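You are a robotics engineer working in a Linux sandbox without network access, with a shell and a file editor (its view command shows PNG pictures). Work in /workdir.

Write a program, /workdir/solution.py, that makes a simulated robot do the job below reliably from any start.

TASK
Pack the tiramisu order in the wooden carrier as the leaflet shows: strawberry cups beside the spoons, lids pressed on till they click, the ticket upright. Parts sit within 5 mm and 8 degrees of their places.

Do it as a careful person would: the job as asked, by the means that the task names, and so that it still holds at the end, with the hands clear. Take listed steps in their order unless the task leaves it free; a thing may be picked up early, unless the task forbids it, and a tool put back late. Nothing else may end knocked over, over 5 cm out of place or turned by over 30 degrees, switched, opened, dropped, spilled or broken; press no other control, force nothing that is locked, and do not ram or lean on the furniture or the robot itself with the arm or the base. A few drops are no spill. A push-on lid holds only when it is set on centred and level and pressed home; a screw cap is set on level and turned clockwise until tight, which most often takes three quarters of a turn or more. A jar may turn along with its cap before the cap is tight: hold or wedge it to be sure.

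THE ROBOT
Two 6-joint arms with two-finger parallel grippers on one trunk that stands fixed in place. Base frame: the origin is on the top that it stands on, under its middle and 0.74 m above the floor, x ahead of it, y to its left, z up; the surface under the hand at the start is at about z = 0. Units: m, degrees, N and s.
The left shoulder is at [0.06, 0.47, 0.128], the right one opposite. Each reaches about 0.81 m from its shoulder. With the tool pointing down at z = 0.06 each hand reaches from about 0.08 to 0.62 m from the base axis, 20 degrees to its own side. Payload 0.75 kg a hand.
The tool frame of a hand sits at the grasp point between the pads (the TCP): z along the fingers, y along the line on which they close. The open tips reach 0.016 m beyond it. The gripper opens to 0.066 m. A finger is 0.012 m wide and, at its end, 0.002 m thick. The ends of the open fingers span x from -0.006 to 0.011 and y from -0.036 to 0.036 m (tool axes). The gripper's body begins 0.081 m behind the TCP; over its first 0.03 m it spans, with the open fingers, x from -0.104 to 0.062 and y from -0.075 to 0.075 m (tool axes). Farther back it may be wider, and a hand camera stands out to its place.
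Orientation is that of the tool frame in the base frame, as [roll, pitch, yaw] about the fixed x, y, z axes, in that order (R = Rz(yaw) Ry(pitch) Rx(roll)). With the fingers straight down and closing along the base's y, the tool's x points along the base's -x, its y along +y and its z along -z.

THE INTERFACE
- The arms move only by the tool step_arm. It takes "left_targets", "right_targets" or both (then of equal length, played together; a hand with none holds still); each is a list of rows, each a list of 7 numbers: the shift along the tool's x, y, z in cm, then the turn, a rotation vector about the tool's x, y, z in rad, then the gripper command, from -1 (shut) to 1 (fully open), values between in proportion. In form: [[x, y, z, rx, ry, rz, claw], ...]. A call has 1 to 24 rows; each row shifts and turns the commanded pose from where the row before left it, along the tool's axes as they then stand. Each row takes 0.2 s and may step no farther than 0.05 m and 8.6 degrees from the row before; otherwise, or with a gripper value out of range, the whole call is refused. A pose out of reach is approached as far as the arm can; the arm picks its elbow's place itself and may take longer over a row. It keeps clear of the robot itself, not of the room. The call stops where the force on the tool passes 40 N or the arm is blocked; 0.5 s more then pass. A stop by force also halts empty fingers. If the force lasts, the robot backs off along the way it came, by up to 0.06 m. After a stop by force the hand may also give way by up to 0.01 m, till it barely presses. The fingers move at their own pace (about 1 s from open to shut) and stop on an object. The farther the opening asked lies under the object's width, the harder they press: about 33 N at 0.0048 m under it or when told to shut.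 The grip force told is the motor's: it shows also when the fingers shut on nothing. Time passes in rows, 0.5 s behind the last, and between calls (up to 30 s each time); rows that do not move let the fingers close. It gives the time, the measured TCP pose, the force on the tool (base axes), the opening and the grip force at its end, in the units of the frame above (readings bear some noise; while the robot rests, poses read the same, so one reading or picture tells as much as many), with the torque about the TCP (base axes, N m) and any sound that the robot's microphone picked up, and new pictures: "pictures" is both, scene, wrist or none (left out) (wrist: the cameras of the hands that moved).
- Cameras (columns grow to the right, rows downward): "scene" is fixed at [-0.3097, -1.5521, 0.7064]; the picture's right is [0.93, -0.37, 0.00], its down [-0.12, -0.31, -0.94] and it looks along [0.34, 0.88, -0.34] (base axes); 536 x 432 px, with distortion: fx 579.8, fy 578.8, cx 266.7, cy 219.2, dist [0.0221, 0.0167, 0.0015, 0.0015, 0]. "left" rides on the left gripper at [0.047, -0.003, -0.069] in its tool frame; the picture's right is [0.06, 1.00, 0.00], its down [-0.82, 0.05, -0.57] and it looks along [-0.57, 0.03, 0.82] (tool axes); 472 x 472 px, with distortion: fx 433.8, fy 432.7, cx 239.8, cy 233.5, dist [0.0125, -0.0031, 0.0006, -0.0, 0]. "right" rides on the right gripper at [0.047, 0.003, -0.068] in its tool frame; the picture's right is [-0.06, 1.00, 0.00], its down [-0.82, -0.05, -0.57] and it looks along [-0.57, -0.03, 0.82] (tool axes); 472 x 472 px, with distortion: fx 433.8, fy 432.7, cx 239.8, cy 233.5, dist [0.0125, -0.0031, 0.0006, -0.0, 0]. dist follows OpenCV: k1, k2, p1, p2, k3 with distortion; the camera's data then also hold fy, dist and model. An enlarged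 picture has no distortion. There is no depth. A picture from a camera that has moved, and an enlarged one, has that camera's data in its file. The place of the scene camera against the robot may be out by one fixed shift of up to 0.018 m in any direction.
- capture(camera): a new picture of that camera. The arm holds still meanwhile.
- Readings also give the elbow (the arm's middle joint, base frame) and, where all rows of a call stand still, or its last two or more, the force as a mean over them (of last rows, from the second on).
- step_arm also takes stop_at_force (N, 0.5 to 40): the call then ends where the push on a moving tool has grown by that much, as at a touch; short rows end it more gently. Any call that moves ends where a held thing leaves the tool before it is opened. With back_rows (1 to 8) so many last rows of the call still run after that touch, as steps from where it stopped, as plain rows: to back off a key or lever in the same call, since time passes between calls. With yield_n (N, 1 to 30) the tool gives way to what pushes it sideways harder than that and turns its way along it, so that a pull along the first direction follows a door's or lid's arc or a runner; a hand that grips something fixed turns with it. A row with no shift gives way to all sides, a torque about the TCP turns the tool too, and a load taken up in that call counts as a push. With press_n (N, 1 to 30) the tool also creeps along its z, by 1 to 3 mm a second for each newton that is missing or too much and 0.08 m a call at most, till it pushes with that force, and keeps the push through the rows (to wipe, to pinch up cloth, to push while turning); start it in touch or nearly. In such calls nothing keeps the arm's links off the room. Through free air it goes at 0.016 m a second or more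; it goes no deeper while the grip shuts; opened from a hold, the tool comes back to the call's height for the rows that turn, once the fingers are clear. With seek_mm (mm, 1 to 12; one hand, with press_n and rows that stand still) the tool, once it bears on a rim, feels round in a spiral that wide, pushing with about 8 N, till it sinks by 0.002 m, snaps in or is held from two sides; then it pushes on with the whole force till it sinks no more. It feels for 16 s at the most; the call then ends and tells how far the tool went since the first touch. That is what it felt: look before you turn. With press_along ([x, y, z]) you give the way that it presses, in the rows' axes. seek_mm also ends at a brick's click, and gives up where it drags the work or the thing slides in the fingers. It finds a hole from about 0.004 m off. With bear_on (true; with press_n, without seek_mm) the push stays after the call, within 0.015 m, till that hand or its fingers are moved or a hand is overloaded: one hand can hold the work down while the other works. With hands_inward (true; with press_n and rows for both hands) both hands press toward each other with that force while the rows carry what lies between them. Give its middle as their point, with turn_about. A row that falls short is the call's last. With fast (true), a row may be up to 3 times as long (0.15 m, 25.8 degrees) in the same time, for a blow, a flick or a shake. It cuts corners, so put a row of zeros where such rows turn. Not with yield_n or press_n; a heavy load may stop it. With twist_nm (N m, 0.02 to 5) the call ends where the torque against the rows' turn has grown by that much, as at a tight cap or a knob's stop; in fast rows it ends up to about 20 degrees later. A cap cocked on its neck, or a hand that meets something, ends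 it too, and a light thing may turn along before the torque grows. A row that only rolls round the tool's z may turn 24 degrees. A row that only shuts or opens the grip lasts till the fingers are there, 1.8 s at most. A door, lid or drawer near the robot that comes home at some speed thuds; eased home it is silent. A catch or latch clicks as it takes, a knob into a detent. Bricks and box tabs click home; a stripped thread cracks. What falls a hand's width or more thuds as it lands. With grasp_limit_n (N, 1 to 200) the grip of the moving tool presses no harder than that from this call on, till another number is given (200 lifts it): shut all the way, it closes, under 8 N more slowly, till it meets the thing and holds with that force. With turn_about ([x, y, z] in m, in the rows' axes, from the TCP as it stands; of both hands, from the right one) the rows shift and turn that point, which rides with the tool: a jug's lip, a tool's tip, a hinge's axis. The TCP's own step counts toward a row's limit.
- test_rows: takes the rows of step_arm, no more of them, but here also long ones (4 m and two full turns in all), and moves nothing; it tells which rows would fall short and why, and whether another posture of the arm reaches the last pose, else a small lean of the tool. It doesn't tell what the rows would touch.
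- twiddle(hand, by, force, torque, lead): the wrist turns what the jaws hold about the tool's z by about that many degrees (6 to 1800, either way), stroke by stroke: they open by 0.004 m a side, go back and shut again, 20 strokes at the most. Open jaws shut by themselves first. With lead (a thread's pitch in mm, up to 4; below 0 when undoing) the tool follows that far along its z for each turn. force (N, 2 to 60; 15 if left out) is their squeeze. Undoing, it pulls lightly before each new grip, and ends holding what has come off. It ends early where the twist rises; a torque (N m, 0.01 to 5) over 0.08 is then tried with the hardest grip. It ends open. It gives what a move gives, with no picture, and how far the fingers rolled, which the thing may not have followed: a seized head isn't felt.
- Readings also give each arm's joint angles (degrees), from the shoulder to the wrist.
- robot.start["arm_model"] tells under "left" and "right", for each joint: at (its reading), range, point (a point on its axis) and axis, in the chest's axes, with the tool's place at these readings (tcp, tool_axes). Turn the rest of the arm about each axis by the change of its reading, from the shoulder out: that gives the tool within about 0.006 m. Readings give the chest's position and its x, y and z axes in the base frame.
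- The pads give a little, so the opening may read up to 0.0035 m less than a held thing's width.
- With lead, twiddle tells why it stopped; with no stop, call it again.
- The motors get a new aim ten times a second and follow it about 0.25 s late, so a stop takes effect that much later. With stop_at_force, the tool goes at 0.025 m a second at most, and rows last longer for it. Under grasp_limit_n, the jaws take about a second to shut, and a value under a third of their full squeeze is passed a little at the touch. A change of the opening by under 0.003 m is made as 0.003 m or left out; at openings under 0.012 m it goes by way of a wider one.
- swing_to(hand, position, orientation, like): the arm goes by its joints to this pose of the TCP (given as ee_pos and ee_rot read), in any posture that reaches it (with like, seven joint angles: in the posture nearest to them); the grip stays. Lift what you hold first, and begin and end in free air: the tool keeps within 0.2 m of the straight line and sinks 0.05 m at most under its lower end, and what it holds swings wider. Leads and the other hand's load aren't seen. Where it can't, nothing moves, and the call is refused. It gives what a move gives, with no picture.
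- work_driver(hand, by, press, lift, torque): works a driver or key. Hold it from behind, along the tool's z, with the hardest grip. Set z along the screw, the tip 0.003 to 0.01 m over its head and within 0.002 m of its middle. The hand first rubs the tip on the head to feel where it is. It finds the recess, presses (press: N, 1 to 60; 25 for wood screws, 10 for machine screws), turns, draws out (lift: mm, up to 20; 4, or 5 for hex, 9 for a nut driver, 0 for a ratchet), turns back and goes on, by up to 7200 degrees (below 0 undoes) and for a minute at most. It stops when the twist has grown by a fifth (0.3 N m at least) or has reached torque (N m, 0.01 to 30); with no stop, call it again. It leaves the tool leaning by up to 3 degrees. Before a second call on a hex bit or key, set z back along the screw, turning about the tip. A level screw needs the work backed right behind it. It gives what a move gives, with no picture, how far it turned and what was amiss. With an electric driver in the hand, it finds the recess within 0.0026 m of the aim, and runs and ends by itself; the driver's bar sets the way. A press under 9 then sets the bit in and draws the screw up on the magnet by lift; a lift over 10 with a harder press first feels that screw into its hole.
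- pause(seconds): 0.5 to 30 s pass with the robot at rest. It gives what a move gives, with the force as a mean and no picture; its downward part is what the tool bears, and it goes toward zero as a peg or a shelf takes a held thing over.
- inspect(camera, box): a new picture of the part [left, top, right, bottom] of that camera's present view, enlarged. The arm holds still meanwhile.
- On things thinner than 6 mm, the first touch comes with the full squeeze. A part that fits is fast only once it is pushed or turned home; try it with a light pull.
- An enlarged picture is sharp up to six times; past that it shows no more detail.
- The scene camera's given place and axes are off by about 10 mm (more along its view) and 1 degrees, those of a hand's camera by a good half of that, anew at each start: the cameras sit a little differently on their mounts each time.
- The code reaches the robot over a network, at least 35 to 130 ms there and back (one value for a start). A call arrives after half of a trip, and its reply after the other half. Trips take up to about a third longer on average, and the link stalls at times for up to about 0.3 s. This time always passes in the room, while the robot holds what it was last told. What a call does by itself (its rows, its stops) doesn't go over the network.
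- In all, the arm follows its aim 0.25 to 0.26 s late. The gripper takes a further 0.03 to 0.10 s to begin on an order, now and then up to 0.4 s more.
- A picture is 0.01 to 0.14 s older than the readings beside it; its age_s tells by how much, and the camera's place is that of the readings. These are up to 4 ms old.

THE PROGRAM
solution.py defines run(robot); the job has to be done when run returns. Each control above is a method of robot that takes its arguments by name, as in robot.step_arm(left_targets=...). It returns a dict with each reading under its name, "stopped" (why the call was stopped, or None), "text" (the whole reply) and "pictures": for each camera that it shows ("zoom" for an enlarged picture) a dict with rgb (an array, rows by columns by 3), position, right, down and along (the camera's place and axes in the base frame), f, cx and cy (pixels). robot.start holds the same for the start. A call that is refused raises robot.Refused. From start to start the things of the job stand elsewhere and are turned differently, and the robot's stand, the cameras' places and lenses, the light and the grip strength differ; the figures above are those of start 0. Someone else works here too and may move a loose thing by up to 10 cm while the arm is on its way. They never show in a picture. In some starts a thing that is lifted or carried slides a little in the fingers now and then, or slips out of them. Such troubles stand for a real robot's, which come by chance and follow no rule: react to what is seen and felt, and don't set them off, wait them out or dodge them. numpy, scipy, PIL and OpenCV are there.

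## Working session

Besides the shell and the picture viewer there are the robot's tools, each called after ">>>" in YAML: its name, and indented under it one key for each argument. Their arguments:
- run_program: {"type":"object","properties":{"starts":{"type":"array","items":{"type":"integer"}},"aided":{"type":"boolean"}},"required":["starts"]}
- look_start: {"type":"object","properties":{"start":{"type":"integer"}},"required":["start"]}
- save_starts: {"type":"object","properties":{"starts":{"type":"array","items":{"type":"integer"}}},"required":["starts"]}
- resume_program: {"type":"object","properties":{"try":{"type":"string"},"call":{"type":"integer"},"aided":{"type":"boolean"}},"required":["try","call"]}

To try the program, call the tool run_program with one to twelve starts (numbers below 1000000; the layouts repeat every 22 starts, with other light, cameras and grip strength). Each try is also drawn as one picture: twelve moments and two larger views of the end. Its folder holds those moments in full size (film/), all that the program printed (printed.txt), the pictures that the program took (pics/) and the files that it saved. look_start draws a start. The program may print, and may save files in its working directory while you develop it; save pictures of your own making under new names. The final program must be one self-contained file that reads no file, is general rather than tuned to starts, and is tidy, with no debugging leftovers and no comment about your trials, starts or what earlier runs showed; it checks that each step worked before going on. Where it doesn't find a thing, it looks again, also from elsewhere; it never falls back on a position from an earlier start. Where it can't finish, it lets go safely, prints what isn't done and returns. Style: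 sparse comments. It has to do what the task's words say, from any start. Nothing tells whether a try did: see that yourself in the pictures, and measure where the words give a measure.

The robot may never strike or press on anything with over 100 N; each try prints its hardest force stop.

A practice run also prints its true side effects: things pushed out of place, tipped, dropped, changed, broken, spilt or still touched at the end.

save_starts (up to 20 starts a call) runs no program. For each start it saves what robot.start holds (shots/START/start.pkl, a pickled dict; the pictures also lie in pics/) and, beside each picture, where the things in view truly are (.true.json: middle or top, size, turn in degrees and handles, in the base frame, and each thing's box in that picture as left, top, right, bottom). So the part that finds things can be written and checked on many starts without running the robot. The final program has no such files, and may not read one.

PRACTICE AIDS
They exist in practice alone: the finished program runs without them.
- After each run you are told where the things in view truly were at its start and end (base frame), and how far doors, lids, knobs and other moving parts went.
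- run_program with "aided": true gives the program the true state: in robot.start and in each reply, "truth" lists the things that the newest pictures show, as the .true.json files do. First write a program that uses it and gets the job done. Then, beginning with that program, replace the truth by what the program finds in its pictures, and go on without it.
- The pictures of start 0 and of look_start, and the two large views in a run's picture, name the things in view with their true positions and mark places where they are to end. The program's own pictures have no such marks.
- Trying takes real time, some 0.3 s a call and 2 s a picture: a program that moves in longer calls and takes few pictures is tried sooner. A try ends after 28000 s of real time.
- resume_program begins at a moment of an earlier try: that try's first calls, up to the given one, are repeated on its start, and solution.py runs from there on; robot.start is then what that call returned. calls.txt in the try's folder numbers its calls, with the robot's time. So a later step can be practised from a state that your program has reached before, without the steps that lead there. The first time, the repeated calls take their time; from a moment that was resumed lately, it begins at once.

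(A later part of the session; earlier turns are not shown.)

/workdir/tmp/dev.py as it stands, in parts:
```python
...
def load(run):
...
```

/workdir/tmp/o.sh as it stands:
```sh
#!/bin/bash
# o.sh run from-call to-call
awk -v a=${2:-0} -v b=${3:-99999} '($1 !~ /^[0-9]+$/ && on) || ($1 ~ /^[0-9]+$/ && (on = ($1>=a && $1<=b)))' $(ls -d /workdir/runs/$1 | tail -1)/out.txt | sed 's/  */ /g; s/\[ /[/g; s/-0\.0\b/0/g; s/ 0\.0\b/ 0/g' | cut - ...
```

```bash
cd /workdir; W=235 bash tmp/o.sh 031_start59 735 1073 | grep -v "lower ->" | cut -c1-235 | head -150
```

```text
 735 992 fit#441 l ticket OK 0.97/0.98 60 [-1.0 -0.5 0.1 -2.4 -0.1 0] tru [0.9 -3.6 -0.5] y-0 t2
 746 1006 descend gate 22: 33.9/0.0 25.8/0.6 23.4/0.4 18.6/0.9 18.0/1.3 16.2/1.2 11.0/0.5 6.8/0.4 -0.4/0.7 [-0.1 -0.1 0.1]
 747 1007 shut 0.6 F 23.8
 753 1023 fit#442 r carrie OK 1.00/1.00 58 [0.4 0.2 -0.2 0.1 -0.1 -0.1] tru [-1.5 -4.7 -0.2] y-0 t0
 756 1025 fit#443 r carrie OK 1.00/1.00 58 [0.2 0.3 -0.3 0.1 -0.1 -0.1] tru [-1.6 -4.9 -0.3] y-0 t0
 756 1025 fit#444 l carrie OK 1.00/1.00 38 [0.2 0.1 0 0 0 0] tru [-1.5 -4.9 0] y0 t0
 756 1025 fit#445 r ticket OK 0.74/0.78 53 [-2.0 -0.5 0.5 0 0.8 -0.3] tru [-0.9 -4.8 12.2] y-0 t1
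 766 1035 descend gate 20: 39.7/3.8 31.9/0.8 27.8/0.6 24.7/0.5 19.7/0.6 19.0/0.4 17.1/0.2 13.8/0.6 12.6/0.4 12.4/1.8!4 12.4/2.3!7 [0.6 0.4 -0.1]
 769 1037 fit#446 r carrie OK 1.00/1.00 58 [0.3 0.5 -0.1 0.1 -0.1 -0.1] tru [-1.8 -4.7 0] y0 t0
 769 1037 fit#447 l carrie BAD 1.00/1.00 13 [0.2 0.2 0 0 0 0] tru [-1.5 -4.8 0] y0 t0
 769 1037 fit#448 r ticket OK 0.79/0.85 48 [0.6 -0.7 1.4 0 -0.9 -0.3] tru [-1.6 -5.6 13.8] y-0 t1
 787 1054 descend gate 20: 28.9/1.8!-3 27.5/0.8 27.1/0.7 24.8/0.9 23.0/1.1 25.1/1.2 25.4/1.3 23.5/1.3 25.4/0.3 24.0/1.6 23.5/0.7 23.6/1.3 24.0/0.4 22.5/0.3 19.1/0.7 17.1/0.9 13.5/0.8 13.5/0.1!3 13.4/1.4!5 [0.1 0.2 -0.2]
 790 1056 fit#449 r carrie OK 1.00/1.00 58 [0.3 0.3 -0.1 0 -0.1 0] tru [-1.6 -4.8 -0.1] y0 t0
 790 1056 fit#450 l carrie OK 1.00/1.00 36 [0.2 0.1 -0.1 0 0 0] tru [-1.4 -4.9 -0.1] y0 t0
 790 1056 fit#451 r ticket OK 0.78/0.80 47 [-0.1 -0.4 0.1 0 0.3 -0.2] tru [-1.4 -5.5 13.3] y-0 t0
 800 1066 descend gate 20: 29.7/2.5!-3 27.1/0.3 26.1/0.2 24.6/1.3 23.9/0.3 21.0/0.5 18.6/0.5 17.1/0.5 15.7/0.6 13.7/0.4 13.4/0.9!4 [0.0 0.1 -0.1]
 804 1071 fit#452 r carrie OK 1.00/1.00 75 [1.3 0.2 0.4 0.2 -0.2 -0.2] tru [-1.3 -4.8 0.4] y-0 t0
 807 1073 fit#453 r carrie OK 0.95/0.95 72 [0.9 0.3 0.1 0.2 -0.2 -0.1] tru [-1.4 -4.7 0.1] y-0 t0
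 807 1073 fit#454 l carrie OK 1.00/1.00 37 [-0.1 0.4 -0.1 0 0 -0.1] tru [-1.7 -5.2 -0.1] y-0 t0
 807 1073 fit#455 r ticket OK 0.72/0.76 56 [-1.0 -0.2 -0.3 0 0.6 -0.1] tru [-1.2 -4.9 13.8] y-0 t1
 818 1084 descend gate 20: 37.8/2.2 31.2/1.2 28.2/0.5 22.9/1.2 21.7/0.5 19.2/0.7 18.4/0.4 16.4/0.3 14.5/0.7 13.0/1.0 13.2/2.3!4 13.0/1.9!7 [0.8 0.4 -0.1]
 821 1086 fit#456 r carrie OK 0.92/0.92 69 [0.9 0.1 0 0.1 -0.2 -0.2] tru [-1.2 -4.3 0.1] y-0 t0
 821 1086 fit#457 l carrie BAD 1.00/1.00 13 [0 0.3 0.1 0 0 0] tru [-1.6 -4.8 0.1] y-0 t0
 821 1086 fit#458 r ticket OK 0.81/0.82 58 [1.2 -0.3 0.4 0 -1.0 -0.3] tru [-1.0 -4.9 13.2] y-0 t1
 833 1098 descend gate 20: 31.2/2.6 26.7/1.1 26.7/0.7 26.9/0.3 23.7/1.5 23.3/0.7 23.0/0.4 22.0/0.5 19.5/0.1 15.9/0.7 14.2/0.4 13.0/0.3 13.0/1.1!5 [0.1 0.2 -0.2]
 836 1099 fit#459 r carrie OK 0.89/0.89 68 [0.3 0.4 -0.4 0.1 -0.1 -0.1] tru [-1.5 -4.5 -0.4] y-0 t0
 836 1099 fit#460 l carrie BAD 0.35/0.35 12 [0.1 0.1 0.1 0 0 0] tru [-1.5 -4.7 0.1] y-0 t0
 836 1099 fit#461 r ticket OK 0.82/0.82 56 [-0.2 -0.4 -0.2 0 0.2 -0.1] tru [-1.5 -5.3 12.9] y-0 t1
 848 1111 descend gate 20: 26.5/1.4!-3 27.0/1.5 25.6/1.1 25.6/0.7 24.0/0.8 21.9/0.9 22.3/0.3 20.5/0.5 18.7/1.1 16.4/0.9 13.4/0.6 12.9/0.9 12.7/1.7!5 [0.0 0.1 0.1]
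 852 1118 fit#462 r carrie OK 0.97/0.97 225 [2.5 -0.4 -0.4 -0.1 -0.1 -0.1] tru [-0.5 -3.4 -0.4] y-0 t0
 855 1119 fit#463 r carrie OK 0.97/0.97 224 [1.4 -0.4 -0.5 0 -0.1 -0.1] tru [-0.2 -3.0 -0.5] y-0 t0
 855 1119 fit#464 l carrie OK 0.97/0.97 37 [-0.2 0.9 0 0.1 0 -0.1] tru [-1.5 -3.8 0] y-0 t0
 855 1119 fit#465 r ticket OK 0.72/0.74 56 [1.5 0.3 0.4 -0.1 0.1 0.2] tru [-0.2 -2.5 12.7] y0 t0
 859 1124 descend gate 20: 41.7/1.6!-4 33.3/1.3!-4 33.1/1.2 33.2/1.6!4 33.0/2.5!8 [0.7 0.3 0]
 862 1125 fit#466 r carrie OK 0.83/0.83 193 [0.6 -0.6 -0.1 0.1 -0.1 -0.2] tru [0.2 -3.3 -0.1] y-0 t0
 862 1125 fit#467 r carrie OK 0.84/0.84 194 [0.7 -0.7 -0.2 0.1 -0.1 -0.2] tru [0.3 -3.2 -0.2] y-0 t0
 862 1125 fit#468 r carrie OK 0.84/0.84 194 [0.8 -0.7 -0.3 0.1 -0.1 -0.2] tru [0.3 -3.2 -0.3] y-0 t0
 862 1125 fit#469 l carrie BAD 0.34/0.34 12 [-0.1 1.3 -0.2 0.1 0 0] tru [-1.5 -3.4 -0.2] y-0 t0
 862 1125 fit#470 r ticket OK 0.73/0.74 56 [1.2 0.3 0.6 0.1 -1.5 0.2] tru [0 -3.4 13.4] y0 t1
 866 1129 descend gate 20: 33.9/3.1!-8 34.5/2.6!-3 33.4/4.7 33.4/4.7!4 32.8/4.3!7 [0.9 0.1 0.5]
 869 1130 fit#471 r carrie OK 0.81/0.81 187 [0.4 -0.4 -0.3 0.1 -0.1 -0.1] tru [0.2 -3.3 -0.2] y-1 t0
 869 1130 fit#472 r carrie OK 0.81/0.81 187 [0.4 -0.4 -0.4 0.1 -0.1 -0.2] tru [0.3 -3.3 -0.3] y-1 t0
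 869 1130 fit#473 r carrie OK 0.81/0.81 187 [0.5 -0.5 -0.4 0.2 -0.1 -0.2] tru [0.3 -3.2 -0.4] y-1 t0
 869 1130 fit#474 l carrie BAD 0.36/0.36 12 [-0.1 1.6 -0.1 0.1 0 0] tru [-1.6 -3.3 -0.1] y-0 t0
 869 1130 fit#475 r ticket OK 0.67/0.68 52 [-0.6 0.3 0.8 0.1 -0.2 0.2] tru [-0.8 -4.9 12.8] y0 t0
 874 1136 descend gate 20: 33.3/4.0!-8 33.2/0.7!-4 32.7/1.4 28.6/0.7 28.6/0.8 28.7/1.6!6 [0.3 0.4 0.1]
 875 1137 place TROUBLE the ticket won't go in
 875 1137 recover 
 875 1137 put_back left
 890 1158 descend gate 20: 30.1/5.7!-3 27.0/3.2!-3 26.6/3.9 26.2/4.9 25.8/5.3 25.9/5.1 25.8/5.0 25.9/4.9 26.1/4.5 26.7/3.4!4 26.8/1.5!5 27.2/0.3!7 [0.1 0.2 0]
 910 1178 descend gate 20: 29.5/15.8 29.2/16.2 25.2/2.9 23.7/0.6 22.6/2.7 21.9/4.1 22.5/2.7 23.3/0.9 23.6/1.4 23.8/1.6 24.1/1.6 23.5/1.6 23.5/1.4 23.6/1.3 22.9/0.6 22.6/0.8 21.5/2.9 18.3/8.0 18.1/8.3!3 18.1/8.2!5 [0.7 0.2 0.6]
 915 1184 descend gate 20: 23.9/0.2!-3 22.5/0.5 22.1/0.6 22.1/0.6 22.0/1.3!4 [0.2 0.2 -0.1]
 929 1197 descend gate 20: 27.5/1.6 26.3/1.3 24.9/0.8 25.0/0.6 24.8/0.3 22.8/1.1 22.5/0.8 22.3/0.6 22.0/1.4 22.0/1.1 22.3/0.8 22.7/0.6 22.2/0.4 22.0/1.4!4 [0.0 0.2 0.1]
 944 1212 descend gate 20: 29.8/1.3 26.9/1.4 26.9/1.4 25.1/1.6 25.1/1.2 23.1/0.9 25.1/0.3 22.0/0.8 22.1/0.7 22.1/0.6 22.0/1.6!3 22.0/1.0!3 22.2/1.1!4 21.8/0.4!3 21.6/0.4!5 [-0.1 0.1 -0.2]
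 957 1225 descend gate 20: 30.7/0.4!-6 29.2/0.5 24.1/0.6 22.7/0.3 21.5/2.6 21.7/2.3 21.9/2.1 22.9/0.6 22.7/1.0 22.7/0.8 22.8/0.4 22.5/0.2 22.5/0.2!4 [0.0 0.1 0.1]
 966 1234 descend gate 20: 23.6/4.0 23.4/3.8 22.4/2.3 22.7/1.1 22.3/0.2 20.1/1.8 20.1/2.2 19.9/2.5 19.9/2.5!4 [0.3 0.2 0.1]
 980 1248 descend gate 20: 33.1/2.4 28.9/1.6 26.8/1.8 24.6/0.4 23.1/1.5 22.7/1.3 23.3/0.7 22.7/2.1 22.8/1.1 23.2/0.5 23.4/0.2 23.2/0.5!4 23.1/0.5!6 22.8/1.7!7 [0.1 0.5 0.1]
 983 1253 search carrier
 988 1265 fit#476 l carrie OK 0.96/0.96 313 [2.0 1.4 0 0 -0.1 -1.3] tru [-0.8 -4.2 0] y-1 t0
 988 1265 search -> True
 988 1265 search rack
 990 1268 fit#477 l rack OK 0.97/0.98 142 [0.0 -0.4 -0.7 0 -0.1 -0.1] 
 990 1268 search -> True
 990 1268 pick left ticket tilt 8 w1
 992 1271 fit#478 l ticket BAD 0.18/0.18 11 [0.7 -0.7 0.1 0.6 0.9 -0.5] tru [-0.7 -0.5 -2.4] y-1 t65
 992 1271 pick TROUBLE the ticket isn't where it was
 992 1271 recover 
 992 1271 search carrier
 994 1274 fit#479 l carrie OK 0.98/0.98 311 [0.2 -0.6 -0.2 -0.1 0 -0.1] tru [-0.1 -4.1 -0.3] y-1 t0
 994 1274 search -> True
 994 1274 search rack
 996 1277 fit#480 l rack OK 0.92/0.93 135 [-0.1 0.5 -0.6 0 -0.1 0.1] 
 996 1277 search -> True
 996 1277 pick left ticket tilt 8 w1
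 998 1280 fit#481 l ticket BAD 0.17/0.17 11 [-0.9 -0.5 -0.1 0.9 -0.1 -0.4] tru [-0.5 2.4 -2.6] y-1 t65
 998 1280 pick TROUBLE the ticket isn't where it was
 998 1280 recover 
 998 1280 search carrier
1000 1283 fit#482 l carrie OK 0.99/0.99 317 [-0.1 0.6 -0.1 0 0 0.1] tru [-0.7 -4.1 -0.1] y-1 t0
1000 1283 search -> True
1000 1283 search rack
1002 1287 fit#483 l rack OK 0.92/0.95 135 [0.2 0.3 -0.4 0 -0.1 -0.1] 
1002 1287 search -> True
1002 1287 pick left ticket tilt 8 w1
1005 1295 fit#484 l ticket OK 0.97/0.97 59 [0.5 -1.7 0.1 -0.6 0.5 0.3] tru [-0.5 0.7 -2.5] y-0 t65
1018 1310 descend gate 22: 34.1/0.7 28.6/0.6 25.7/0.5 23.9/0.9 21.1/0.3 18.7/0.8 15.8/0.6 13.3/0.1 8.4/0.0 2.4/1.2 -1.8/0.7 [-0.1 -0.2 -0.2]
1019 1312 shut 0.4 F 32.7
1025 1327 fit#485 r carrie OK 1.00/1.00 96 [-1.2 0.1 -0.3 0 0 0.1] tru [-1.1 -5.3 -0.4] y-1 t0
1028 1328 fit#486 r carrie OK 1.00/1.00 95 [-0.6 0.1 -0.1 0 0 0.1] tru [-1.1 -5.1 -0.1] y-1 t0
1028 1328 fit#487 l carrie OK 0.96/0.96 22 [0.1 0.4 0.1 0 0 0] tru [-1.3 -4.7 0.1] y-1 t0
1028 1328 fit#488 r ticket BAD 0.07/0.08 5 [2.1 0 -0.1 0 -1.4 0] tru [-2.6 -8.0 -2.2] y-1 t65
1028 1328 fit#489 r ticket BAD 0.51/0.51 36 [29.1 0.1 23.1 0 -25.4 0] tru [-0.6 1.6 16.9] y-0 t65
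1031 1332 fit#490 r carrie OK 1.00/1.00 108 [0.3 0 -0.1 0 0 0] tru [-0.9 -4.6 -0.1] y-1 t0
1034 1333 fit#491 r carrie OK 1.00/1.00 109 [0.2 0.1 0 0 0 0] tru [-1.0 -4.5 0] y-1 t0
1034 1333 fit#492 l carrie OK 0.96/0.96 22 [-0.1 0.1 0 0 0 0] tru [-1.1 -4.7 0] y-1 t0
1034 1333 fit#493 r ticket BAD 0.10/0.12 8 [-1.3 0 0 0 1.2 0] tru [-2.1 -9.7 -2.5] y0 t65
1034 1333 fit#494 r ticket BAD 0.49/0.49 32 [29.4 0.2 23.0 0 -25.1 0] tru [0.3 2.0 16.4] y0 t65
1037 1339 fit#495 r carrie OK 0.98/0.98 243 [0.6 -0.7 -0.1 -0.2 0 0] tru [-0.3 -4.2 -0.2] y-1 t0
1040 1340 fit#496 r carrie OK 0.98/0.98 247 [0.3 -0.7 -0.1 -0.2 0 -0.1] tru [0.1 -4.4 -0.1] y-1 t0
1040 1340 fit#497 l carrie BAD 0.38/0.38 3 [-0.1 1.0 -0.1 0.1 0 0] tru [-1.4 -4.3 -0.1] y-1 t0
1040 1340 fit#498 r ticket BAD 0.17/0.35 13 [-0.2 0.1 -1.5 0 -0.6 0] tru [-2.5 -9.7 -4.2] y0 t65
1040 1340 fit#499 r ticket BAD 0.14/0.18 10 [4.4 0 3.9 0 -2.5 0] tru [-1.8 -6.6 1.1] y1 t65
1047 1347 descend gate 20: 39.3/2.8 31.3/0.7 27.4/0.4 23.7/0.2 21.5/0.2 20.6/0.3 20.6/0.3!3 20.5/0.8!5 [0.1 0 0.1]
1050 1349 fit#500 r carrie OK 0.96/0.96 240 [0.4 -0.1 0 -0.2 0 0] tru [-0.3 -4.0 -0.1] y-1 t0
1050 1349 fit#501 l carrie OK 1.00/1.00 22 [0.1 1.0 -0.1 0.1 0 0] tru [-1.3 -4.0 -0.1] y-1 t0
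1050 1349 fit#502 r ticket BAD 0.12/0.22 9 [-1.0 0 1.3 0 1.1 0] tru [-2.3 -9.2 -1.3] y-1 t64
1050 1349 fit#503 r ticket BAD 0.31/0.31 21 [21.6 0 11.1 0 -8.6 0] tru [1.1 5.9 8.1] y-1 t64
1062 1360 descend gate 20: 29.3/0.9 27.8/0.4 23.6/0.4 23.1/0.7 22.8/0.9 21.5/0.5 18.6/1.1 17.9/0.1 15.0/0.4 12.3/0.5 8.5/0.5 3.2/0.6 0.6/0.3 [-0.2 0 -0.1]
1064 1360 fit#504 r carrie OK 0.99/0.99 176 [-0.1 0 -0.3 0 0 0] tru [-0.4 -4.3 -0.3] y-1 t0
1064 1360 fit#505 l carrie OK 0.95/0.95 20 [0.1 0.8 -0.2 0 0 0] tru [-1.1 -4.0 -0.2] y-1 t0
1064 1360 fit#506 r ticket BAD 0.20/0.27 8 [-2.9 -0.1 0.5 0 1.5 0] tru [-2.1 -11.3 -1.6] y-0 t64
1064 1360 fit#507 r ticket OK 0.81/0.81 30 [17.8 0.1 -10.0 0 -25.5 0] tru [-1.9 -9.9 -16.2] y-0 t64
1068 1365 check ticket 
1068 1365 fit#508 r carrie OK 0.84/0.84 183 [0.2 0 -0.2 0 0 0] tru [-0.4 -4.1 -0.2] y-1 t0
1068 1365 fit#509 r carrie OK 0.84/0.84 183 [0.3 0 -0.3 0 -0.1 0] tru [-0.3 -4.0 -0.3] y-1 t0
1068 1365 fit#510 r carrie OK 0.84/0.84 183 [0.3 0 -0.3 0 -0.1 0] tru [-0.3 -4.0 -0.3] y-1 t0
1068 1365 fit#511 r ticket BAD 0.28/0.30 17 [0.1 0.2 0 -2.1 1.6 2.2] tru [-3.7 -10.5 -0.8] y3 t69
1072 1375 fit#512 l carrie OK 0.86/0.86 236 [-0.7 0.1 -0.3 0.1 0.1 -0.1] tru [-0.6 -4.8 -0.3] y-1 t0
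1072 1375 fit#513 l ticket OK 0.70/0.70 43 [0.5 0.3 0 -2.6 -1.2 -5.3] tru [-4.7 -12.4 -0.7] y-5 t69
1073 1379 end, real 1427 s
```

```bash
cd /workdir; cat tmp/fv.py; python3 tmp/fv.py 031_start59 445 448 478 484 507 513; python3 - <<'EOF'
import pickle,numpy as np
L=pickle.load(open('/workdir/runs/031_start59/log.pkl','rb'))
for i in range(730,len(L)):
    n,k,r=L[i]; tr=r.get('truth')
    if tr and r['pictures']:
        for t in (tr['things'] if isinstance(tr,dict) else tr):
            if 'ticket' in t['name'] and i in (735,749,753,756,769,874,878,879,880,990,992,1005,1021,1028,1064,1072): print(i,t)
EOF
```

```text
# usage: fv.py run fit-numbers... ; re-runs the logged fits with the present code and draws them
exec(open('/workdir/tmp/dev.py').read())
KINDS={k.name:k for k in ORDER+[CARRIER,RACK]}
def opened(run):
    d=sorted(glob.glob(f'/workdir/runs/{run}'))[-1]; L=pickle.load(open(d+'/log.pkl','rb')); F=pickle.load(open(d+'/fits.pkl','rb'))
    class Rb: start=fat(L[0][2])
    return Room(Rb),L,F
def refit(R,L,r):
    a=R.left if r['hand']=='left' else R.right
    for k in 'q width mount errors grey table'.split(): setattr(a,k,r[k])
    v=View(fat(L[r['i']][2])['pictures'][a.hand],a)
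    return Fit(v,KINDS[r["kind"]].shape,r["guess"],np.linalg.inv(r["prior"]),r["behind"]).settle(r["reach"])
if __name__=='__main__':
    R,L,F=opened(sys.argv[1]); ims=[]
    for n in sys.argv[2:]:
        if n[0]=='c': ims.append(cv2.resize(list(fat(L[int(n[1:])][2])['pictures'].values())[0]['rgb'],(944,944),interpolation=cv2.INTER_CUBIC)); continue
        im=None
        for m in n.rstrip('z').split('+'):
            f=refit(R,L,F[int(m)]); print(m,F[int(m)]['kind'],'%.2f'%f.support,f.count,untwist(inv(f.guess)@f.M)*U,np.sqrt(np.diag(f.cov))*U); im=draw(f,im,4 if n[-1]=='z' else 2)
        if n[-1]=='z':
            uv=f.outline()[1]*4; c=(uv.min(0)+uv.max(0))/2; s=int(np.ptp(uv,axis=0).max()*1.15+80); im=cv2.getRectSubPix(im,(s,s),tuple(c))
        ims.append(im)
    n=len(ims); show(ims,min(n,2) if n in(1,2,4) else 3 if n<=6 else 4,size=640 if n<=2 else 520 if n<=4 else 440 if n<=6 else 350)
445 ticket 0.74 53 [-1.97 -0.5   0.48  0.02  0.77 -0.25] [0.83 0.85 1.17 0.43 0.58 0.31]
448 ticket 0.79 48 [ 0.61 -0.65  1.43 -0.01 -0.86 -0.31] [0.91 0.87 0.71 0.44 0.67 0.32]
478 ticket 0.18 11 [ 0.74 -0.73  0.1   0.63  0.87 -0.5 ] [1.9  2.05 1.39 1.53 1.76 1.27]
484 ticket 0.97 59 [ 0.51 -1.65  0.05 -0.6   0.54  0.34] [2.46 0.53 1.58 0.37 2.9  0.23]
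507 ticket 0.81 30 [ 17.81   0.06 -10.     0.01 -25.53   0.05] [1.71 0.57 1.34 0.42 1.41 0.36]
513 ticket 0.70 43 [ 0.51  0.32 -0.02 -2.64 -1.16 -5.3 ] [1.78 1.8  0.36 1.22 1.49 0.52]
735 {'name': 'order ticket', 'centre': [0.501, 0.265, 0.049], 'size': [0.06, 0.002, 0.085], 'yaw': -90.0, 'tilt': 2, 'foot_top_z': [0.006, 0.091]}
749 {'name': 'order ticket', 'centre': [0.501, 0.265, 0.085], 'size': [0.06, 0.002, 0.085], 'yaw': -90.0, 'tilt': 3, 'foot_top_z': [0.043, 0.128]}
753 {'name': 'order ticket', 'centre': [0.281, 0.063, 0.11], 'size': [0.06, 0.002, 0.085], 'yaw': 79.0, 'tilt': 1, 'foot_top_z': [0.067, 0.153]}
756 {'name': 'order ticket', 'centre': [0.282, 0.061, 0.09], 'size': [0.06, 0.002, 0.085], 'yaw': 79.0, 'tilt': 1, 'foot_top_z': [0.047, 0.133]}
769 {'name': 'order ticket', 'centre': [0.281, 0.065, 0.078], 'size': [0.06, 0.002, 0.085], 'yaw': 79.0, 'tilt': 1, 'foot_top_z': [0.035, 0.121]}
878 {'name': 'order ticket', 'centre': [0.501, 0.277, 0.074], 'size': [0.06, 0.002, 0.085], 'yaw': -90.0, 'tilt': 4, 'foot_top_z': [0.03, 0.117]}
990 {'name': 'order ticket', 'centre': [0.5, 0.26, 0.051], 'size': [0.06, 0.002, 0.085], 'yaw': -90.0, 'tilt': 65, 'foot_top_z': [0.006, 0.096]}
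992 {'name': 'order ticket', 'centre': [0.5, 0.26, 0.051], 'size': [0.06, 0.002, 0.085], 'yaw': -90.0, 'tilt': 65, 'foot_top_z': [0.006, 0.096]}
1005 {'name': 'order ticket', 'centre': [0.5, 0.26, 0.051], 'size': [0.06, 0.002, 0.085], 'yaw': -90.0, 'tilt': 65, 'foot_top_z': [0.006, 0.096]}
1021 {'name': 'order ticket', 'centre': [0.499, 0.26, 0.088], 'size': [0.06, 0.002, 0.085], 'yaw': -93.0, 'tilt': 66, 'foot_top_z': [0.043, 0.133]}
1028 {'name': 'order ticket', 'centre': [0.284, 0.075, 0.1], 'size': [0.06, 0.002, 0.085], 'yaw': 78.0, 'tilt': 65, 'foot_top_z': [0.055, 0.146]}
1064 {'name': 'order ticket', 'centre': [0.283, 0.077, 0.065], 'size': [0.06, 0.002, 0.085], 'yaw': 78.0, 'tilt': 64, 'foot_top_z': [0.02, 0.111]}
1072 {'name': 'order ticket', 'centre': [0.284, 0.08, 0.063], 'size': [0.06, 0.002, 0.085], 'yaw': 77.0, 'tilt': 69, 'foot_top_z': [0.02, 0.107]}
```

```bash
cd /workdir && ls && ls runs | tail -15 && wc -l src/*.py && cat src/h_hand.py
```

```text
build.py
pics
runs
shots
solution.py
src
start0
tmp
030_start52
030_start53
030_start54
030_start55
030_start56
031_start56
031_start57
031_start58
031_start59
031_start60
031_start61
031_start62
031_start63
031_start64
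031_start65
  140 src/a_math.py
  187 src/b_shapes.py
   49 src/b_things.py
  229 src/c_vision.py
  235 src/d_arm.py
  235 src/e_room.py
  257 src/f_survey.py
  106 src/g_plan.py
  279 src/h_hand.py
  183 src/i_job.py
 1900 total

# ---------------------------------------------------------------- handling

RIGID = spread(0.2, 0.2, 0.2, 0.05, 0.05, 0.05)
LEANING = spread(2, 2, 0.3, 3.5, 3.5, 2.5)
ROUGHLY = np.eye(2) / (1.5 * MM)
# where to aim, one after the other, at an opening that a part doesn't enter
AIMS = np.array([(0, 0), (0, 0), (1, 1), (0, 0), (-1, -1), (1, -1), (-1, 1), (2, 1.5), (-2, -1.5)]) * 0.8 * MM


def watch(room, arm, target, flaw, partner_at=None, ranges=(0.24, 0.3, 0.38)):
    """Brings a camera to see a point, from an easy posture whose view has little flaw; False if there is none."""
    poses = room.vantages(arm, target, ranges, partner_at)
    q, blank = arm.angles(poses), room.blank(arm)
    cost = 4 * np.linalg.norm(target - (poses @ arm.mount)[:, :3, 3], axis=1) + [flaw(blank.moved(at)) for at in q]
    cost += arm.strain(q) + arm.shyness(q) + 0.08 * q[:, 5] ** 2 + 0.1 * np.abs(q - arm.q).sum(1)
    for T in poses[np.argsort(cost)[:6]]:
        try:
            room.travel(arm, T)
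            return True
        except Blocked:
            continue
    return False


def track(room, view):
    """Fits the carrier in a picture and follows it where it has been shifted."""
    carrier = room.carrier
    fit = sight(room, view, carrier, carrier.T, RIGID)
    for cov in spread(4, 4, 0.1, 0.1, 0.1, 2), ROUGH:
        if fit.support < 0.85:
            wider = sight(room, view, carrier, carrier.T, cov)
            if wider.support > fit.support + 0.08 and wider.count > fit.count:
                fit = wider
    if fit.good and fit.count > 60:
        T = upright(fit, CARRIER)
        shift = np.linalg.norm(untwist(inv(carrier.T) @ T) * [1, 1, 1, 0, 0, 0.1])
        room.put(carrier, blend(carrier.T, T, [np.clip(shift / (4 * MM), 0.4, 1)])[0])
    elif fit.support < 0.5 and len(fit.outline()[0]) > 120:
        raise Trouble("the carrier isn't where it was")
    return fit


def squared(grip, hold):
    """A part's pose in the tool's frame, once the pads have centred it and turned a thin one into their plane."""
    if hold.thin:
        normal = grip[:3, :3] @ about(2, hold.headings[0])[:, 1]
        grip = pose(hold.pad, rot(np.cross(normal, [0, np.sign(normal[1]), 0]))) @ pose(-hold.pad) @ grip
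    return shifted(grip, [0, -carry(grip, UP * hold.height)[1], 0])


def slack(arm, scale):
    """How far the held thing may have slid in the fingers, as a covariance."""
    out_of_plane = 0.25 if arm.hold.thin else 0.8
    cov = spread(3 * scale, out_of_plane / 2, 3 * scale, out_of_plane, 4 * scale, out_of_plane)
    spin = 4 * (arm.load.kind is SPOON and not arm.hold.thin)
    return seen_from(pose(-arm.hold.pad) @ arm.grip, cov) + spread(0, 0, 0, 0, 0, spin)


def regard(room, arm, view):
    """Measures how the held thing sits in the fingers, and how uncertain that is."""
    arm.loose, least = slack(arm, 1), 0.5
    if arm.hold.thin:
        arm.grip = squared(arm.grip, arm.hold)
        return
    T = arm.tool(view.q) @ arm.grip
    for cov in arm.loose, slack(arm, 3):
        fit = sight(room, view, arm.load, T, cov, RIGID)
        if fit.edged > least and fit.support > 0.3 and fit.count >= 12:
            arm.grip, arm.loose = arm.mount @ fit.M, fit.cov + spread(0.4, 0.4, 0.4, 0.3, 0.3, 0.3)
            least = fit.edged + 0.1
        if fit.edged > 0.75:
            break


def footing(T, z):
    """The upright pose, on the level z, of a part that may lean in a slot."""
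    return flat(*carry(T, UP * 14 * MM)[:2], yaw_of(T), z)


def faintness(room, fit, kind):
    """A cost for a view that shows little of a flat thing's outline, or shows a spoon against the wood."""
    shown = len(fit.outline()[0])
    fit.behind.append((CARRIER.solids, inv(fit.view.camera) @ room.carrier.T, kind is SPOON))
    return 120 / (shown + len(fit.outline()[0]) + 20)


def peer(room, arm, thing, near):
    """Brings the camera to where a flat thing shows well, in a posture not far from a given one."""
    top = raised(pose(), 1.6 * thing.kind.height)

    def flaw(view):
        fit = expect(room, view, thing, thing.T, LEANING)
        faint = faintness(room, fit, thing.kind)
        unknown = np.sqrt(np.diag(seen_from(top, fit.foresee()))[:3].sum())
        return unknown / MM + faint + 0.5 * np.abs(view.q - near).sum()

    return watch(room, arm, thing.middle, flaw, ranges=(0.17, 0.21, 0.26))


def pick(room, arm, thing, hold, grasp):
    gate = np.max(thing.kind.solids, (0, 1))[2] - hold.height + TIP - hold.pad[2] + 2 * MM
    above = raised(thing.T @ grasp, gate + 0.016)
    if not (thing.kind in FLAT and peer(room, arm, thing, arm.angles(above))):
        room.travel(arm, above)
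    fit = sight(room, room.look(arm), thing, thing.T, LEANING if thing.base else STILL)
    if not fit.good:
        raise Trouble(f"the {thing.kind.name} isn't where it was")
    room.put(thing, footing(fit.T, thing.T[2, 3]), thing.base)
    if thing.kind in FLAT:
        room.travel(arm, raised(fit.T @ grasp, gate + 0.016))
    if hold.opening < OPEN:
        arm.fingers(hold.opening)
    arm.glide(raised(fit.T @ grasp, gate + 0.012))
    if arm.descend(fit.T @ grasp, hold.pad, gate, ROUGHLY) < 3 * MM:
        arm.fingers(0, grasp_limit_n=hold.squeeze)
    if not max(hold.width / 4, hold.width - 6 * MM) < arm.width < hold.width + 2.5 * MM:
        withdraw(arm, hold)
        raise Trouble(f"the fingers missed the {thing.kind.name}")
    arm.load, arm.hold, arm.grip = thing, hold, squared(inv(arm.tool()) @ fit.T, hold)
    room.put(thing, footing(arm.tool() @ arm.grip, thing.T[2, 3]), thing.base)
    if arm.partner.load is thing:
        withdraw(arm.partner, hold)
        room.park(arm.partner)
    arm.glide(raised(arm.tool(), 0.04), 0.012)
    regard(room, arm, room.look(arm))


def hand_over(room, ticket, target):
    """Takes the ticket with one hand and passes it to the other, whose arm it returns."""
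    hold = HOLDS[TICKET][1]
    giver, first, meeting, second = plan_handover(room, ticket, hold, target)
    room.park(giver.partner)
    pick(room, giver, ticket, hold, first)
    room.travel(giver, meeting @ inv(giver.grip))
    origin, ticket.T = ticket.T, giver.tool() @ giver.grip
    try:
        pick(room, giver.partner, ticket, hold, second)
    finally:
        room.put(ticket, origin, ticket.base)
    return giver.partner


def take(room, thing, target):
    """Gets a thing into a hand that can bring it to a pose, and returns that arm."""
    _, arm, hold, grasp = plan(room, thing, thing.T, target)
    if not arm and thing.kind is TICKET:
        return hand_over(room, thing, target)
    if not arm:
        raise Trouble(f"the {thing.kind.name} can't be brought to its place")
    room.park(arm.partner)
    pick(room, arm, thing, hold, grasp)
    return arm


def onlook(room, arm, relative):
    """Brings the other camera to where it adds most to what the holding hand's own will see."""
    thing, carrier = arm.load, room.carrier
    held = carrier.T @ relative
    tool = held @ inv(arm.grip)
    own = expect(room, room.blank(arm).moved(arm.angles(tool)), carrier, carrier.T, RIGID)
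    ours = arm.loose + seen_from(relative, own.foresee())

    def flaw(view):
        theirs = seen_from(relative, expect(room, view, carrier, carrier.T, RIGID, None, [tool]).foresee() + RIGID)
        fit = expect(room, view, thing, held, ours + theirs, RIGID, [tool])
        gain = ours @ np.linalg.inv(ours + theirs)
        unknown = np.sqrt(np.diag(ours - gain @ (ours + theirs - fit.foresee()) @ gain.T)[:2])
        faint = faintness(room, fit, thing.kind) if thing.kind in FLAT else 0
        return 2.5 * np.linalg.norm(unknown / ENTRY[thing.kind][1:] / MM) + 1.5 * faint

    watch(room, arm.partner, held[:3, 3], flaw, [arm.tool(), tool, raised(tool, -0.04)])


def align(room, arm):
    """Looks with both cameras. Returns where the arm should take the carrier to be, going by the held thing,
    and whether a camera has seen how that sits in the fingers."""
    carrier, view, side = room.carrier, room.look(arm), room.look(arm.partner)
    base = track(room, side)
    regard(room, arm, view)
    held = arm.tool() @ arm.grip
    own = sight(room, view, carrier, carrier.T, RIGID)
    if own.support > 0.45 and own.count >= 10:
        relative, cov = inv(own.T) @ held, own.cov
    else:
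        relative, cov = inv(carrier.T) @ held, seen_from(inv(arm.tool()) @ carrier.T, arm.doubt)
    theirs = seen_from(relative, base.cov + RIGID)
    allowances = [arm.loose, slack(arm, 3)] if arm.hold.thin else [arm.loose]
    for loose in allowances if base.good else ():
        ours = loose + seen_from(relative, cov)
        seen = sight(room, side, arm.load, base.T @ relative, ours + theirs, RIGID)
        change = untwist(inv(seen.guess) @ seen.M)
        if seen.good and (seen.count >= 45 or np.linalg.norm(change[:3]) < 4 * MM):
            surprise = np.linalg.solve(ours + theirs, change)
            arm.grip = arm.grip @ twist(loose @ surprise)
            return arm.tool() @ arm.grip @ inv(relative @ twist(ours @ surprise)), True
    return held @ inv(relative), not arm.hold.thin


def lower(room, arm, seat, target):
    """Lowers the held thing into its opening; False, with the thing lifted again, if it bears on the rim."""
    kind = arm.load.kind
    entry, *within = np.array(ENTRY[kind]) * MM
    gauge = target[:2, :2].T / np.c_[within]
    if arm.descend(target @ inv(arm.grip), arm.grip[:3, 3], entry, gauge) < 5 * MM:
        relative = inv(align(room, arm)[0] @ seat) @ arm.tool() @ arm.grip
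        highest = relative[2, 3] + np.abs(relative[2, :2]) @ kind.solids[0][1, :2]
        if highest < 5 * MM:
            return True
    arm.glide(raised(target, entry + 12 * MM) @ inv(arm.grip), 0.01)
    return False


def withdraw(arm, hold):
    arm.load = None
    arm.relax()
    arm.fingers(hold.opening)
    arm.glide(raised(arm.tool(), 0.04), 0.012)


def approach(room, arm, down, rise):
    """Brings the tool that high over a pose, or nearer to the shoulder where that is out of easy reach."""
    poses = np.array([raised(drawn_in(arm, down, pull), rise) for pull in np.arange(0, 0.1, 0.015)])
    room.travel(arm, poses[np.argmax(arm.strain(arm.angles(poses)) < 0.85)])


def place(room, arm, seat):
    """Puts the held thing on its seat in the carrier, with the other hand's camera looking on."""
    thing, carrier = arm.load, room.carrier
    seat = seat @ best_turn(room, arm, carrier.T @ seat)
    hover = max(ENTRY[thing.kind][0] * MM, 0.04 - seat[2, 3]) + 0.016
    aims = list(AIMS)
    for viewpoint in range(5):
        approach(room, arm, carrier.T @ seat @ inv(arm.grip), max(hover, 0.08 - seat[2, 3]))
        onlook(room, arm, raised(seat, hover))
        track(room, room.look(arm.partner))
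        arm.glide(raised(carrier.T @ seat, hover) @ inv(arm.grip))
        for aim in aims[:3]:
            base, seen = align(room, arm)
            if not seen and viewpoint < 2:
                break
            if lower(room, arm, seat, base @ seat @ flat(*aim)):
                room.put(thing, carrier.T @ seat, carrier)
                return withdraw(arm, arm.hold)
            del aims[0]
        if not aims:
            break
        arm.partner.failures.append(arm.partner.q)
    raise Trouble(f"the {thing.kind.name} won't go in")


def set_down(arm, target, gate):
    """Lowers the held thing by feel and lets it go."""
    for aim in AIMS[1:]:
        goal = target @ flat(*aim) @ inv(arm.grip)
        arm.glide(raised(goal, gate + 0.012), 0.01)
        if arm.descend(goal, arm.grip[:3, 3], gate, ROUGHLY * 2) < 5 * MM:
            break
    withdraw(arm, arm.hold)


def put_back(room, arm):
    """Returns the held thing to where it was taken from."""
    thing = arm.load
    target = thing.T @ best_turn(room, arm, thing.T)
    approach(room, arm, target @ inv(arm.grip), 0.05)
    regard(room, arm, room.look(arm))
    set_down(arm, target, ENTRY[thing.kind][0] * MM if thing.base else 0.005)


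def press_on(arm, lid):
    """Presses a lid home with the shut fingertips; True if it clicks."""
    tip = np.array([2.6 * MM, 0, TIP])
    goal = shifted(arm.tool(), carry(lid.T, UP * 15 * MM) - carry(arm.tool(), tip))
    arm.fingers(0, grasp_limit_n=10)
    arm.descend(goal, tip, 0.008, ROUGHLY * 0.6)
    arm.press(tip)
    arm.glide(raised(goal, 0.04))
    return arm.clicked
```

```bash
cd /workdir && cat src/i_job.py
```

```text
# ---------------------------------------------------------------- the job

TRIES = 5


def overview(room, thing, shift=(0, 0, 0), steep=0.9):
    """A picture of a thing's place, or of one so far from it; None if no camera gets to see that."""
    point, skip = thing.middle + shift, [thing, thing.base] + [t for t in room.things if t.base is thing]

    def flaw(view):
        eye = view.camera[:3, 3]
        hidden = any(hides(solids, carry(inv(T), eye), carry(inv(T), [point]))
                     for solids, _, T in room.obstacles(view.arm, *skip))
        shown = coverage(view, thing.kind, shifted(thing.T, shift))
        return 2 * abs(unit(eye - point)[2] - steep) + 3 * (hidden - shown)

    for arm in sorted(room.arms, key=lambda arm: np.linalg.norm(arm.shoulder - point)):
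        room.park(arm.partner)
        if watch(room, arm, point, flaw):
            return room.look(arm)
    return None


def search(room, thing):
    """Makes sure where a thing on the table and its neighbours stand, looking further afield if need be."""
    views = []
    if thing.T is not None:
        middle = thing.middle
        for x, y in (0, 0), (-0.08, 0), (0, 0.08), (0, -0.08), (0.08, 0):
            view = overview(room, thing, (x, y, 0))
            views += [view] if view else []
            if view and locate(room, thing, views):
                for other in room.standing(thing):
                    if other.kind in ORDER and not other.base and np.linalg.norm(other.middle - middle) < 0.2:
                        locate(room, other, views)
                return True
    for outlooks, arm in itertools.product((OUTLOOKS, OTHER_OUTLOOKS), room.arms):
        views += scan(room, arm, outlooks)
        if locate(room, thing, views, anywhere=True):
            return True
    return False


def require(room, thing):
    if not search(room, thing):
        raise Lost(f"the {thing.kind.name} isn't found")


def measure(room, view, things):
    """Measures where things sit in the carrier; returns those that are seen on their seats."""
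    base, seen = track(room, view), []
    for thing in things if base.good else ():
        cov = LEANING if thing.kind in FLAT else spread(2.5, 2.5, 0.5, 0.3, 0.3, 1)
        fit = sight(room, view, thing, base.T @ thing.seat, cov, RIGID)
        middle = pose(UP * thing.kind.height)
        off = untwist(inv(fit.guess @ middle) @ fit.M @ middle)
        if fit.good and np.linalg.norm(off[:3]) < 5 * MM and np.linalg.norm(off[3:]) < 8 * DEG:
            room.put(thing, room.carrier.T @ inv(base.T) @ fit.T, room.carrier)
            seen.append(thing)
    return seen


def check(room, thing, *views):
    """Looks whether a thing sits where it was put, and where the cups stand now."""
    T, things = thing.T, [thing]
    if thing.kind.round:
        things += [cup for cup in room.all_of(STRAWBERRY, COFFEE) if cup.base and cup is not thing]
    later = (overview(room, thing, steep=steep) for steep in (0.9, 0.65, 0.4))
    thing.seen_home = any(view and thing in measure(room, view, things) for view in itertools.chain(views, later))
    if not thing.seen_home:
        room.put(thing, flat(*T[:2, 3], yaw_of(T)))
        if search(room, thing):
            raise Trouble(f"the {thing.kind.name} has left its seat")
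        room.put(thing, T, room.carrier)


def bring(room, thing, seat):
    """Carries a thing to a seat, presses it on if it is a lid, and checks it."""
    if thing.kind is LID:
        cup = min(room.all_of(STRAWBERRY, COFFEE), key=lambda cup: apart(cup.seat, seat))
        seat = flat(*cup.seat[:2, 3], 0, seat[2, 3])
    arm = take(room, thing, room.carrier.T @ seat)
    arm.clicked = False
    place(room, arm, seat)
    if thing.kind is LID and not press_on(arm, thing):
        raise Trouble("a lid didn't click")
    check(room, thing, *[room.look(arm.partner)] if thing.kind in FLAT else [])


def relay(room, thing, target):
    """Moves a thing to where the other arm can go on with it: a spoon to a free slot, others to a free spot."""
    home, spoon = room.carrier.T, thing.kind is SPOON
    stops = home @ seats(SPOON) if spoon else SPOTS @ flat(0, 0, yaw_of(thing.T))
    stops = [T for T in stops if room.vacant(thing, T, *[room.carrier] * spoon)]
    costs = [plan(room, thing, thing.T, T)[0] + plan(room, thing, T, target)[0] for T in stops]
    if min(costs, default=np.inf) == np.inf:
        return
    stop = stops[np.argmin(costs)]
    if spoon:
        return bring(room, thing, inv(home) @ stop)
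    arm = take(room, thing, stop)
    room.put(thing, stop)
    put_back(room, arm)
    require(room, thing)


def recover(room, seat, trouble):
    """Empties the hands after a trouble, and notes where a thing that slipped is likely to be."""
    for arm in room.arms:
        arm.failures.append(arm.q)
        if arm.load and not isinstance(trouble, Slipped):
            try:
                put_back(room, arm)
            except Slipped:
                pass
        if arm.load:
            thing, T, home = arm.load, arm.tool() @ arm.grip, room.carrier.T @ seat
            withdraw(arm, arm.hold)
            if apart(T, home) < 0.01:
                room.put(thing, home, room.carrier)
            elif apart(T, thing.T) > 0.01:
                room.put(thing, flat(*T[:2, 3], yaw_of(T)))


def pack(room, kind, seat):
    """Fills a seat with the handiest thing of its kind, trying anew after a trouble."""
    carrier = room.carrier
    if kind in FLAT and room.rack.T is None:
        require(room, room.rack)
    for arm in room.arms:
        arm.failures.clear()
    things = [thing for thing in room.all_of(kind) if thing.base is not carrier]
    thing = min(things, key=lambda t: np.inf if t.T is None else plan(room, t, t.T, carrier.T @ seat)[0])
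    for attempt in range(1, TRIES + 1):
        try:
            if attempt > 1:
                require(room, carrier)
            if thing.base is carrier:
                check(room, thing)
                if kind is not LID and apart(thing.seat, seat) < 0.01:
                    return
            elif attempt > 1 or not thing.base:
                require(room, thing.base or thing)
            if kind is not TICKET and not plan(room, thing, thing.T, carrier.T @ seat)[1]:
                relay(room, thing, carrier.T @ seat)
            return bring(room, thing, seat)
        except Trouble as trouble:
            if attempt == TRIES or isinstance(trouble, Lost):
                raise
            recover(room, seat, trouble)


def let_go(room, arm):
    """Empties a hand: the thing goes back where it came from, or else down where it is."""
    try:
        put_back(room, arm)
    except Trouble:
        if arm.load:
            T = arm.tool() @ arm.grip
            set_down(arm, raised(T, -T[2, 3]), 0.005)


def run(robot):
    room = Room(robot)
    steps = [(kind, seat) for kind in dict.fromkeys(ORDER) for seat in seats(kind)]
    try:
        survey(room)
        while steps:
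            pack(room, *steps[0])
            del steps[0]
    except Trouble as trouble:
        print(f"Stopped, as {trouble}. Not packed: {', '.join(kind.name for kind, _ in steps)}.")
    for thing in room.things:
        if thing.base is room.carrier and not thing.seen_home:
            print(f"Not confirmed: that the {thing.kind.name} sits in its place.")
    for arm in room.arms:
        try:
            if arm.load:
                let_go(room, arm)
            room.park(arm)
        except Trouble as trouble:
            print(f"The {arm.hand} arm isn't parked, as {trouble}.")
```

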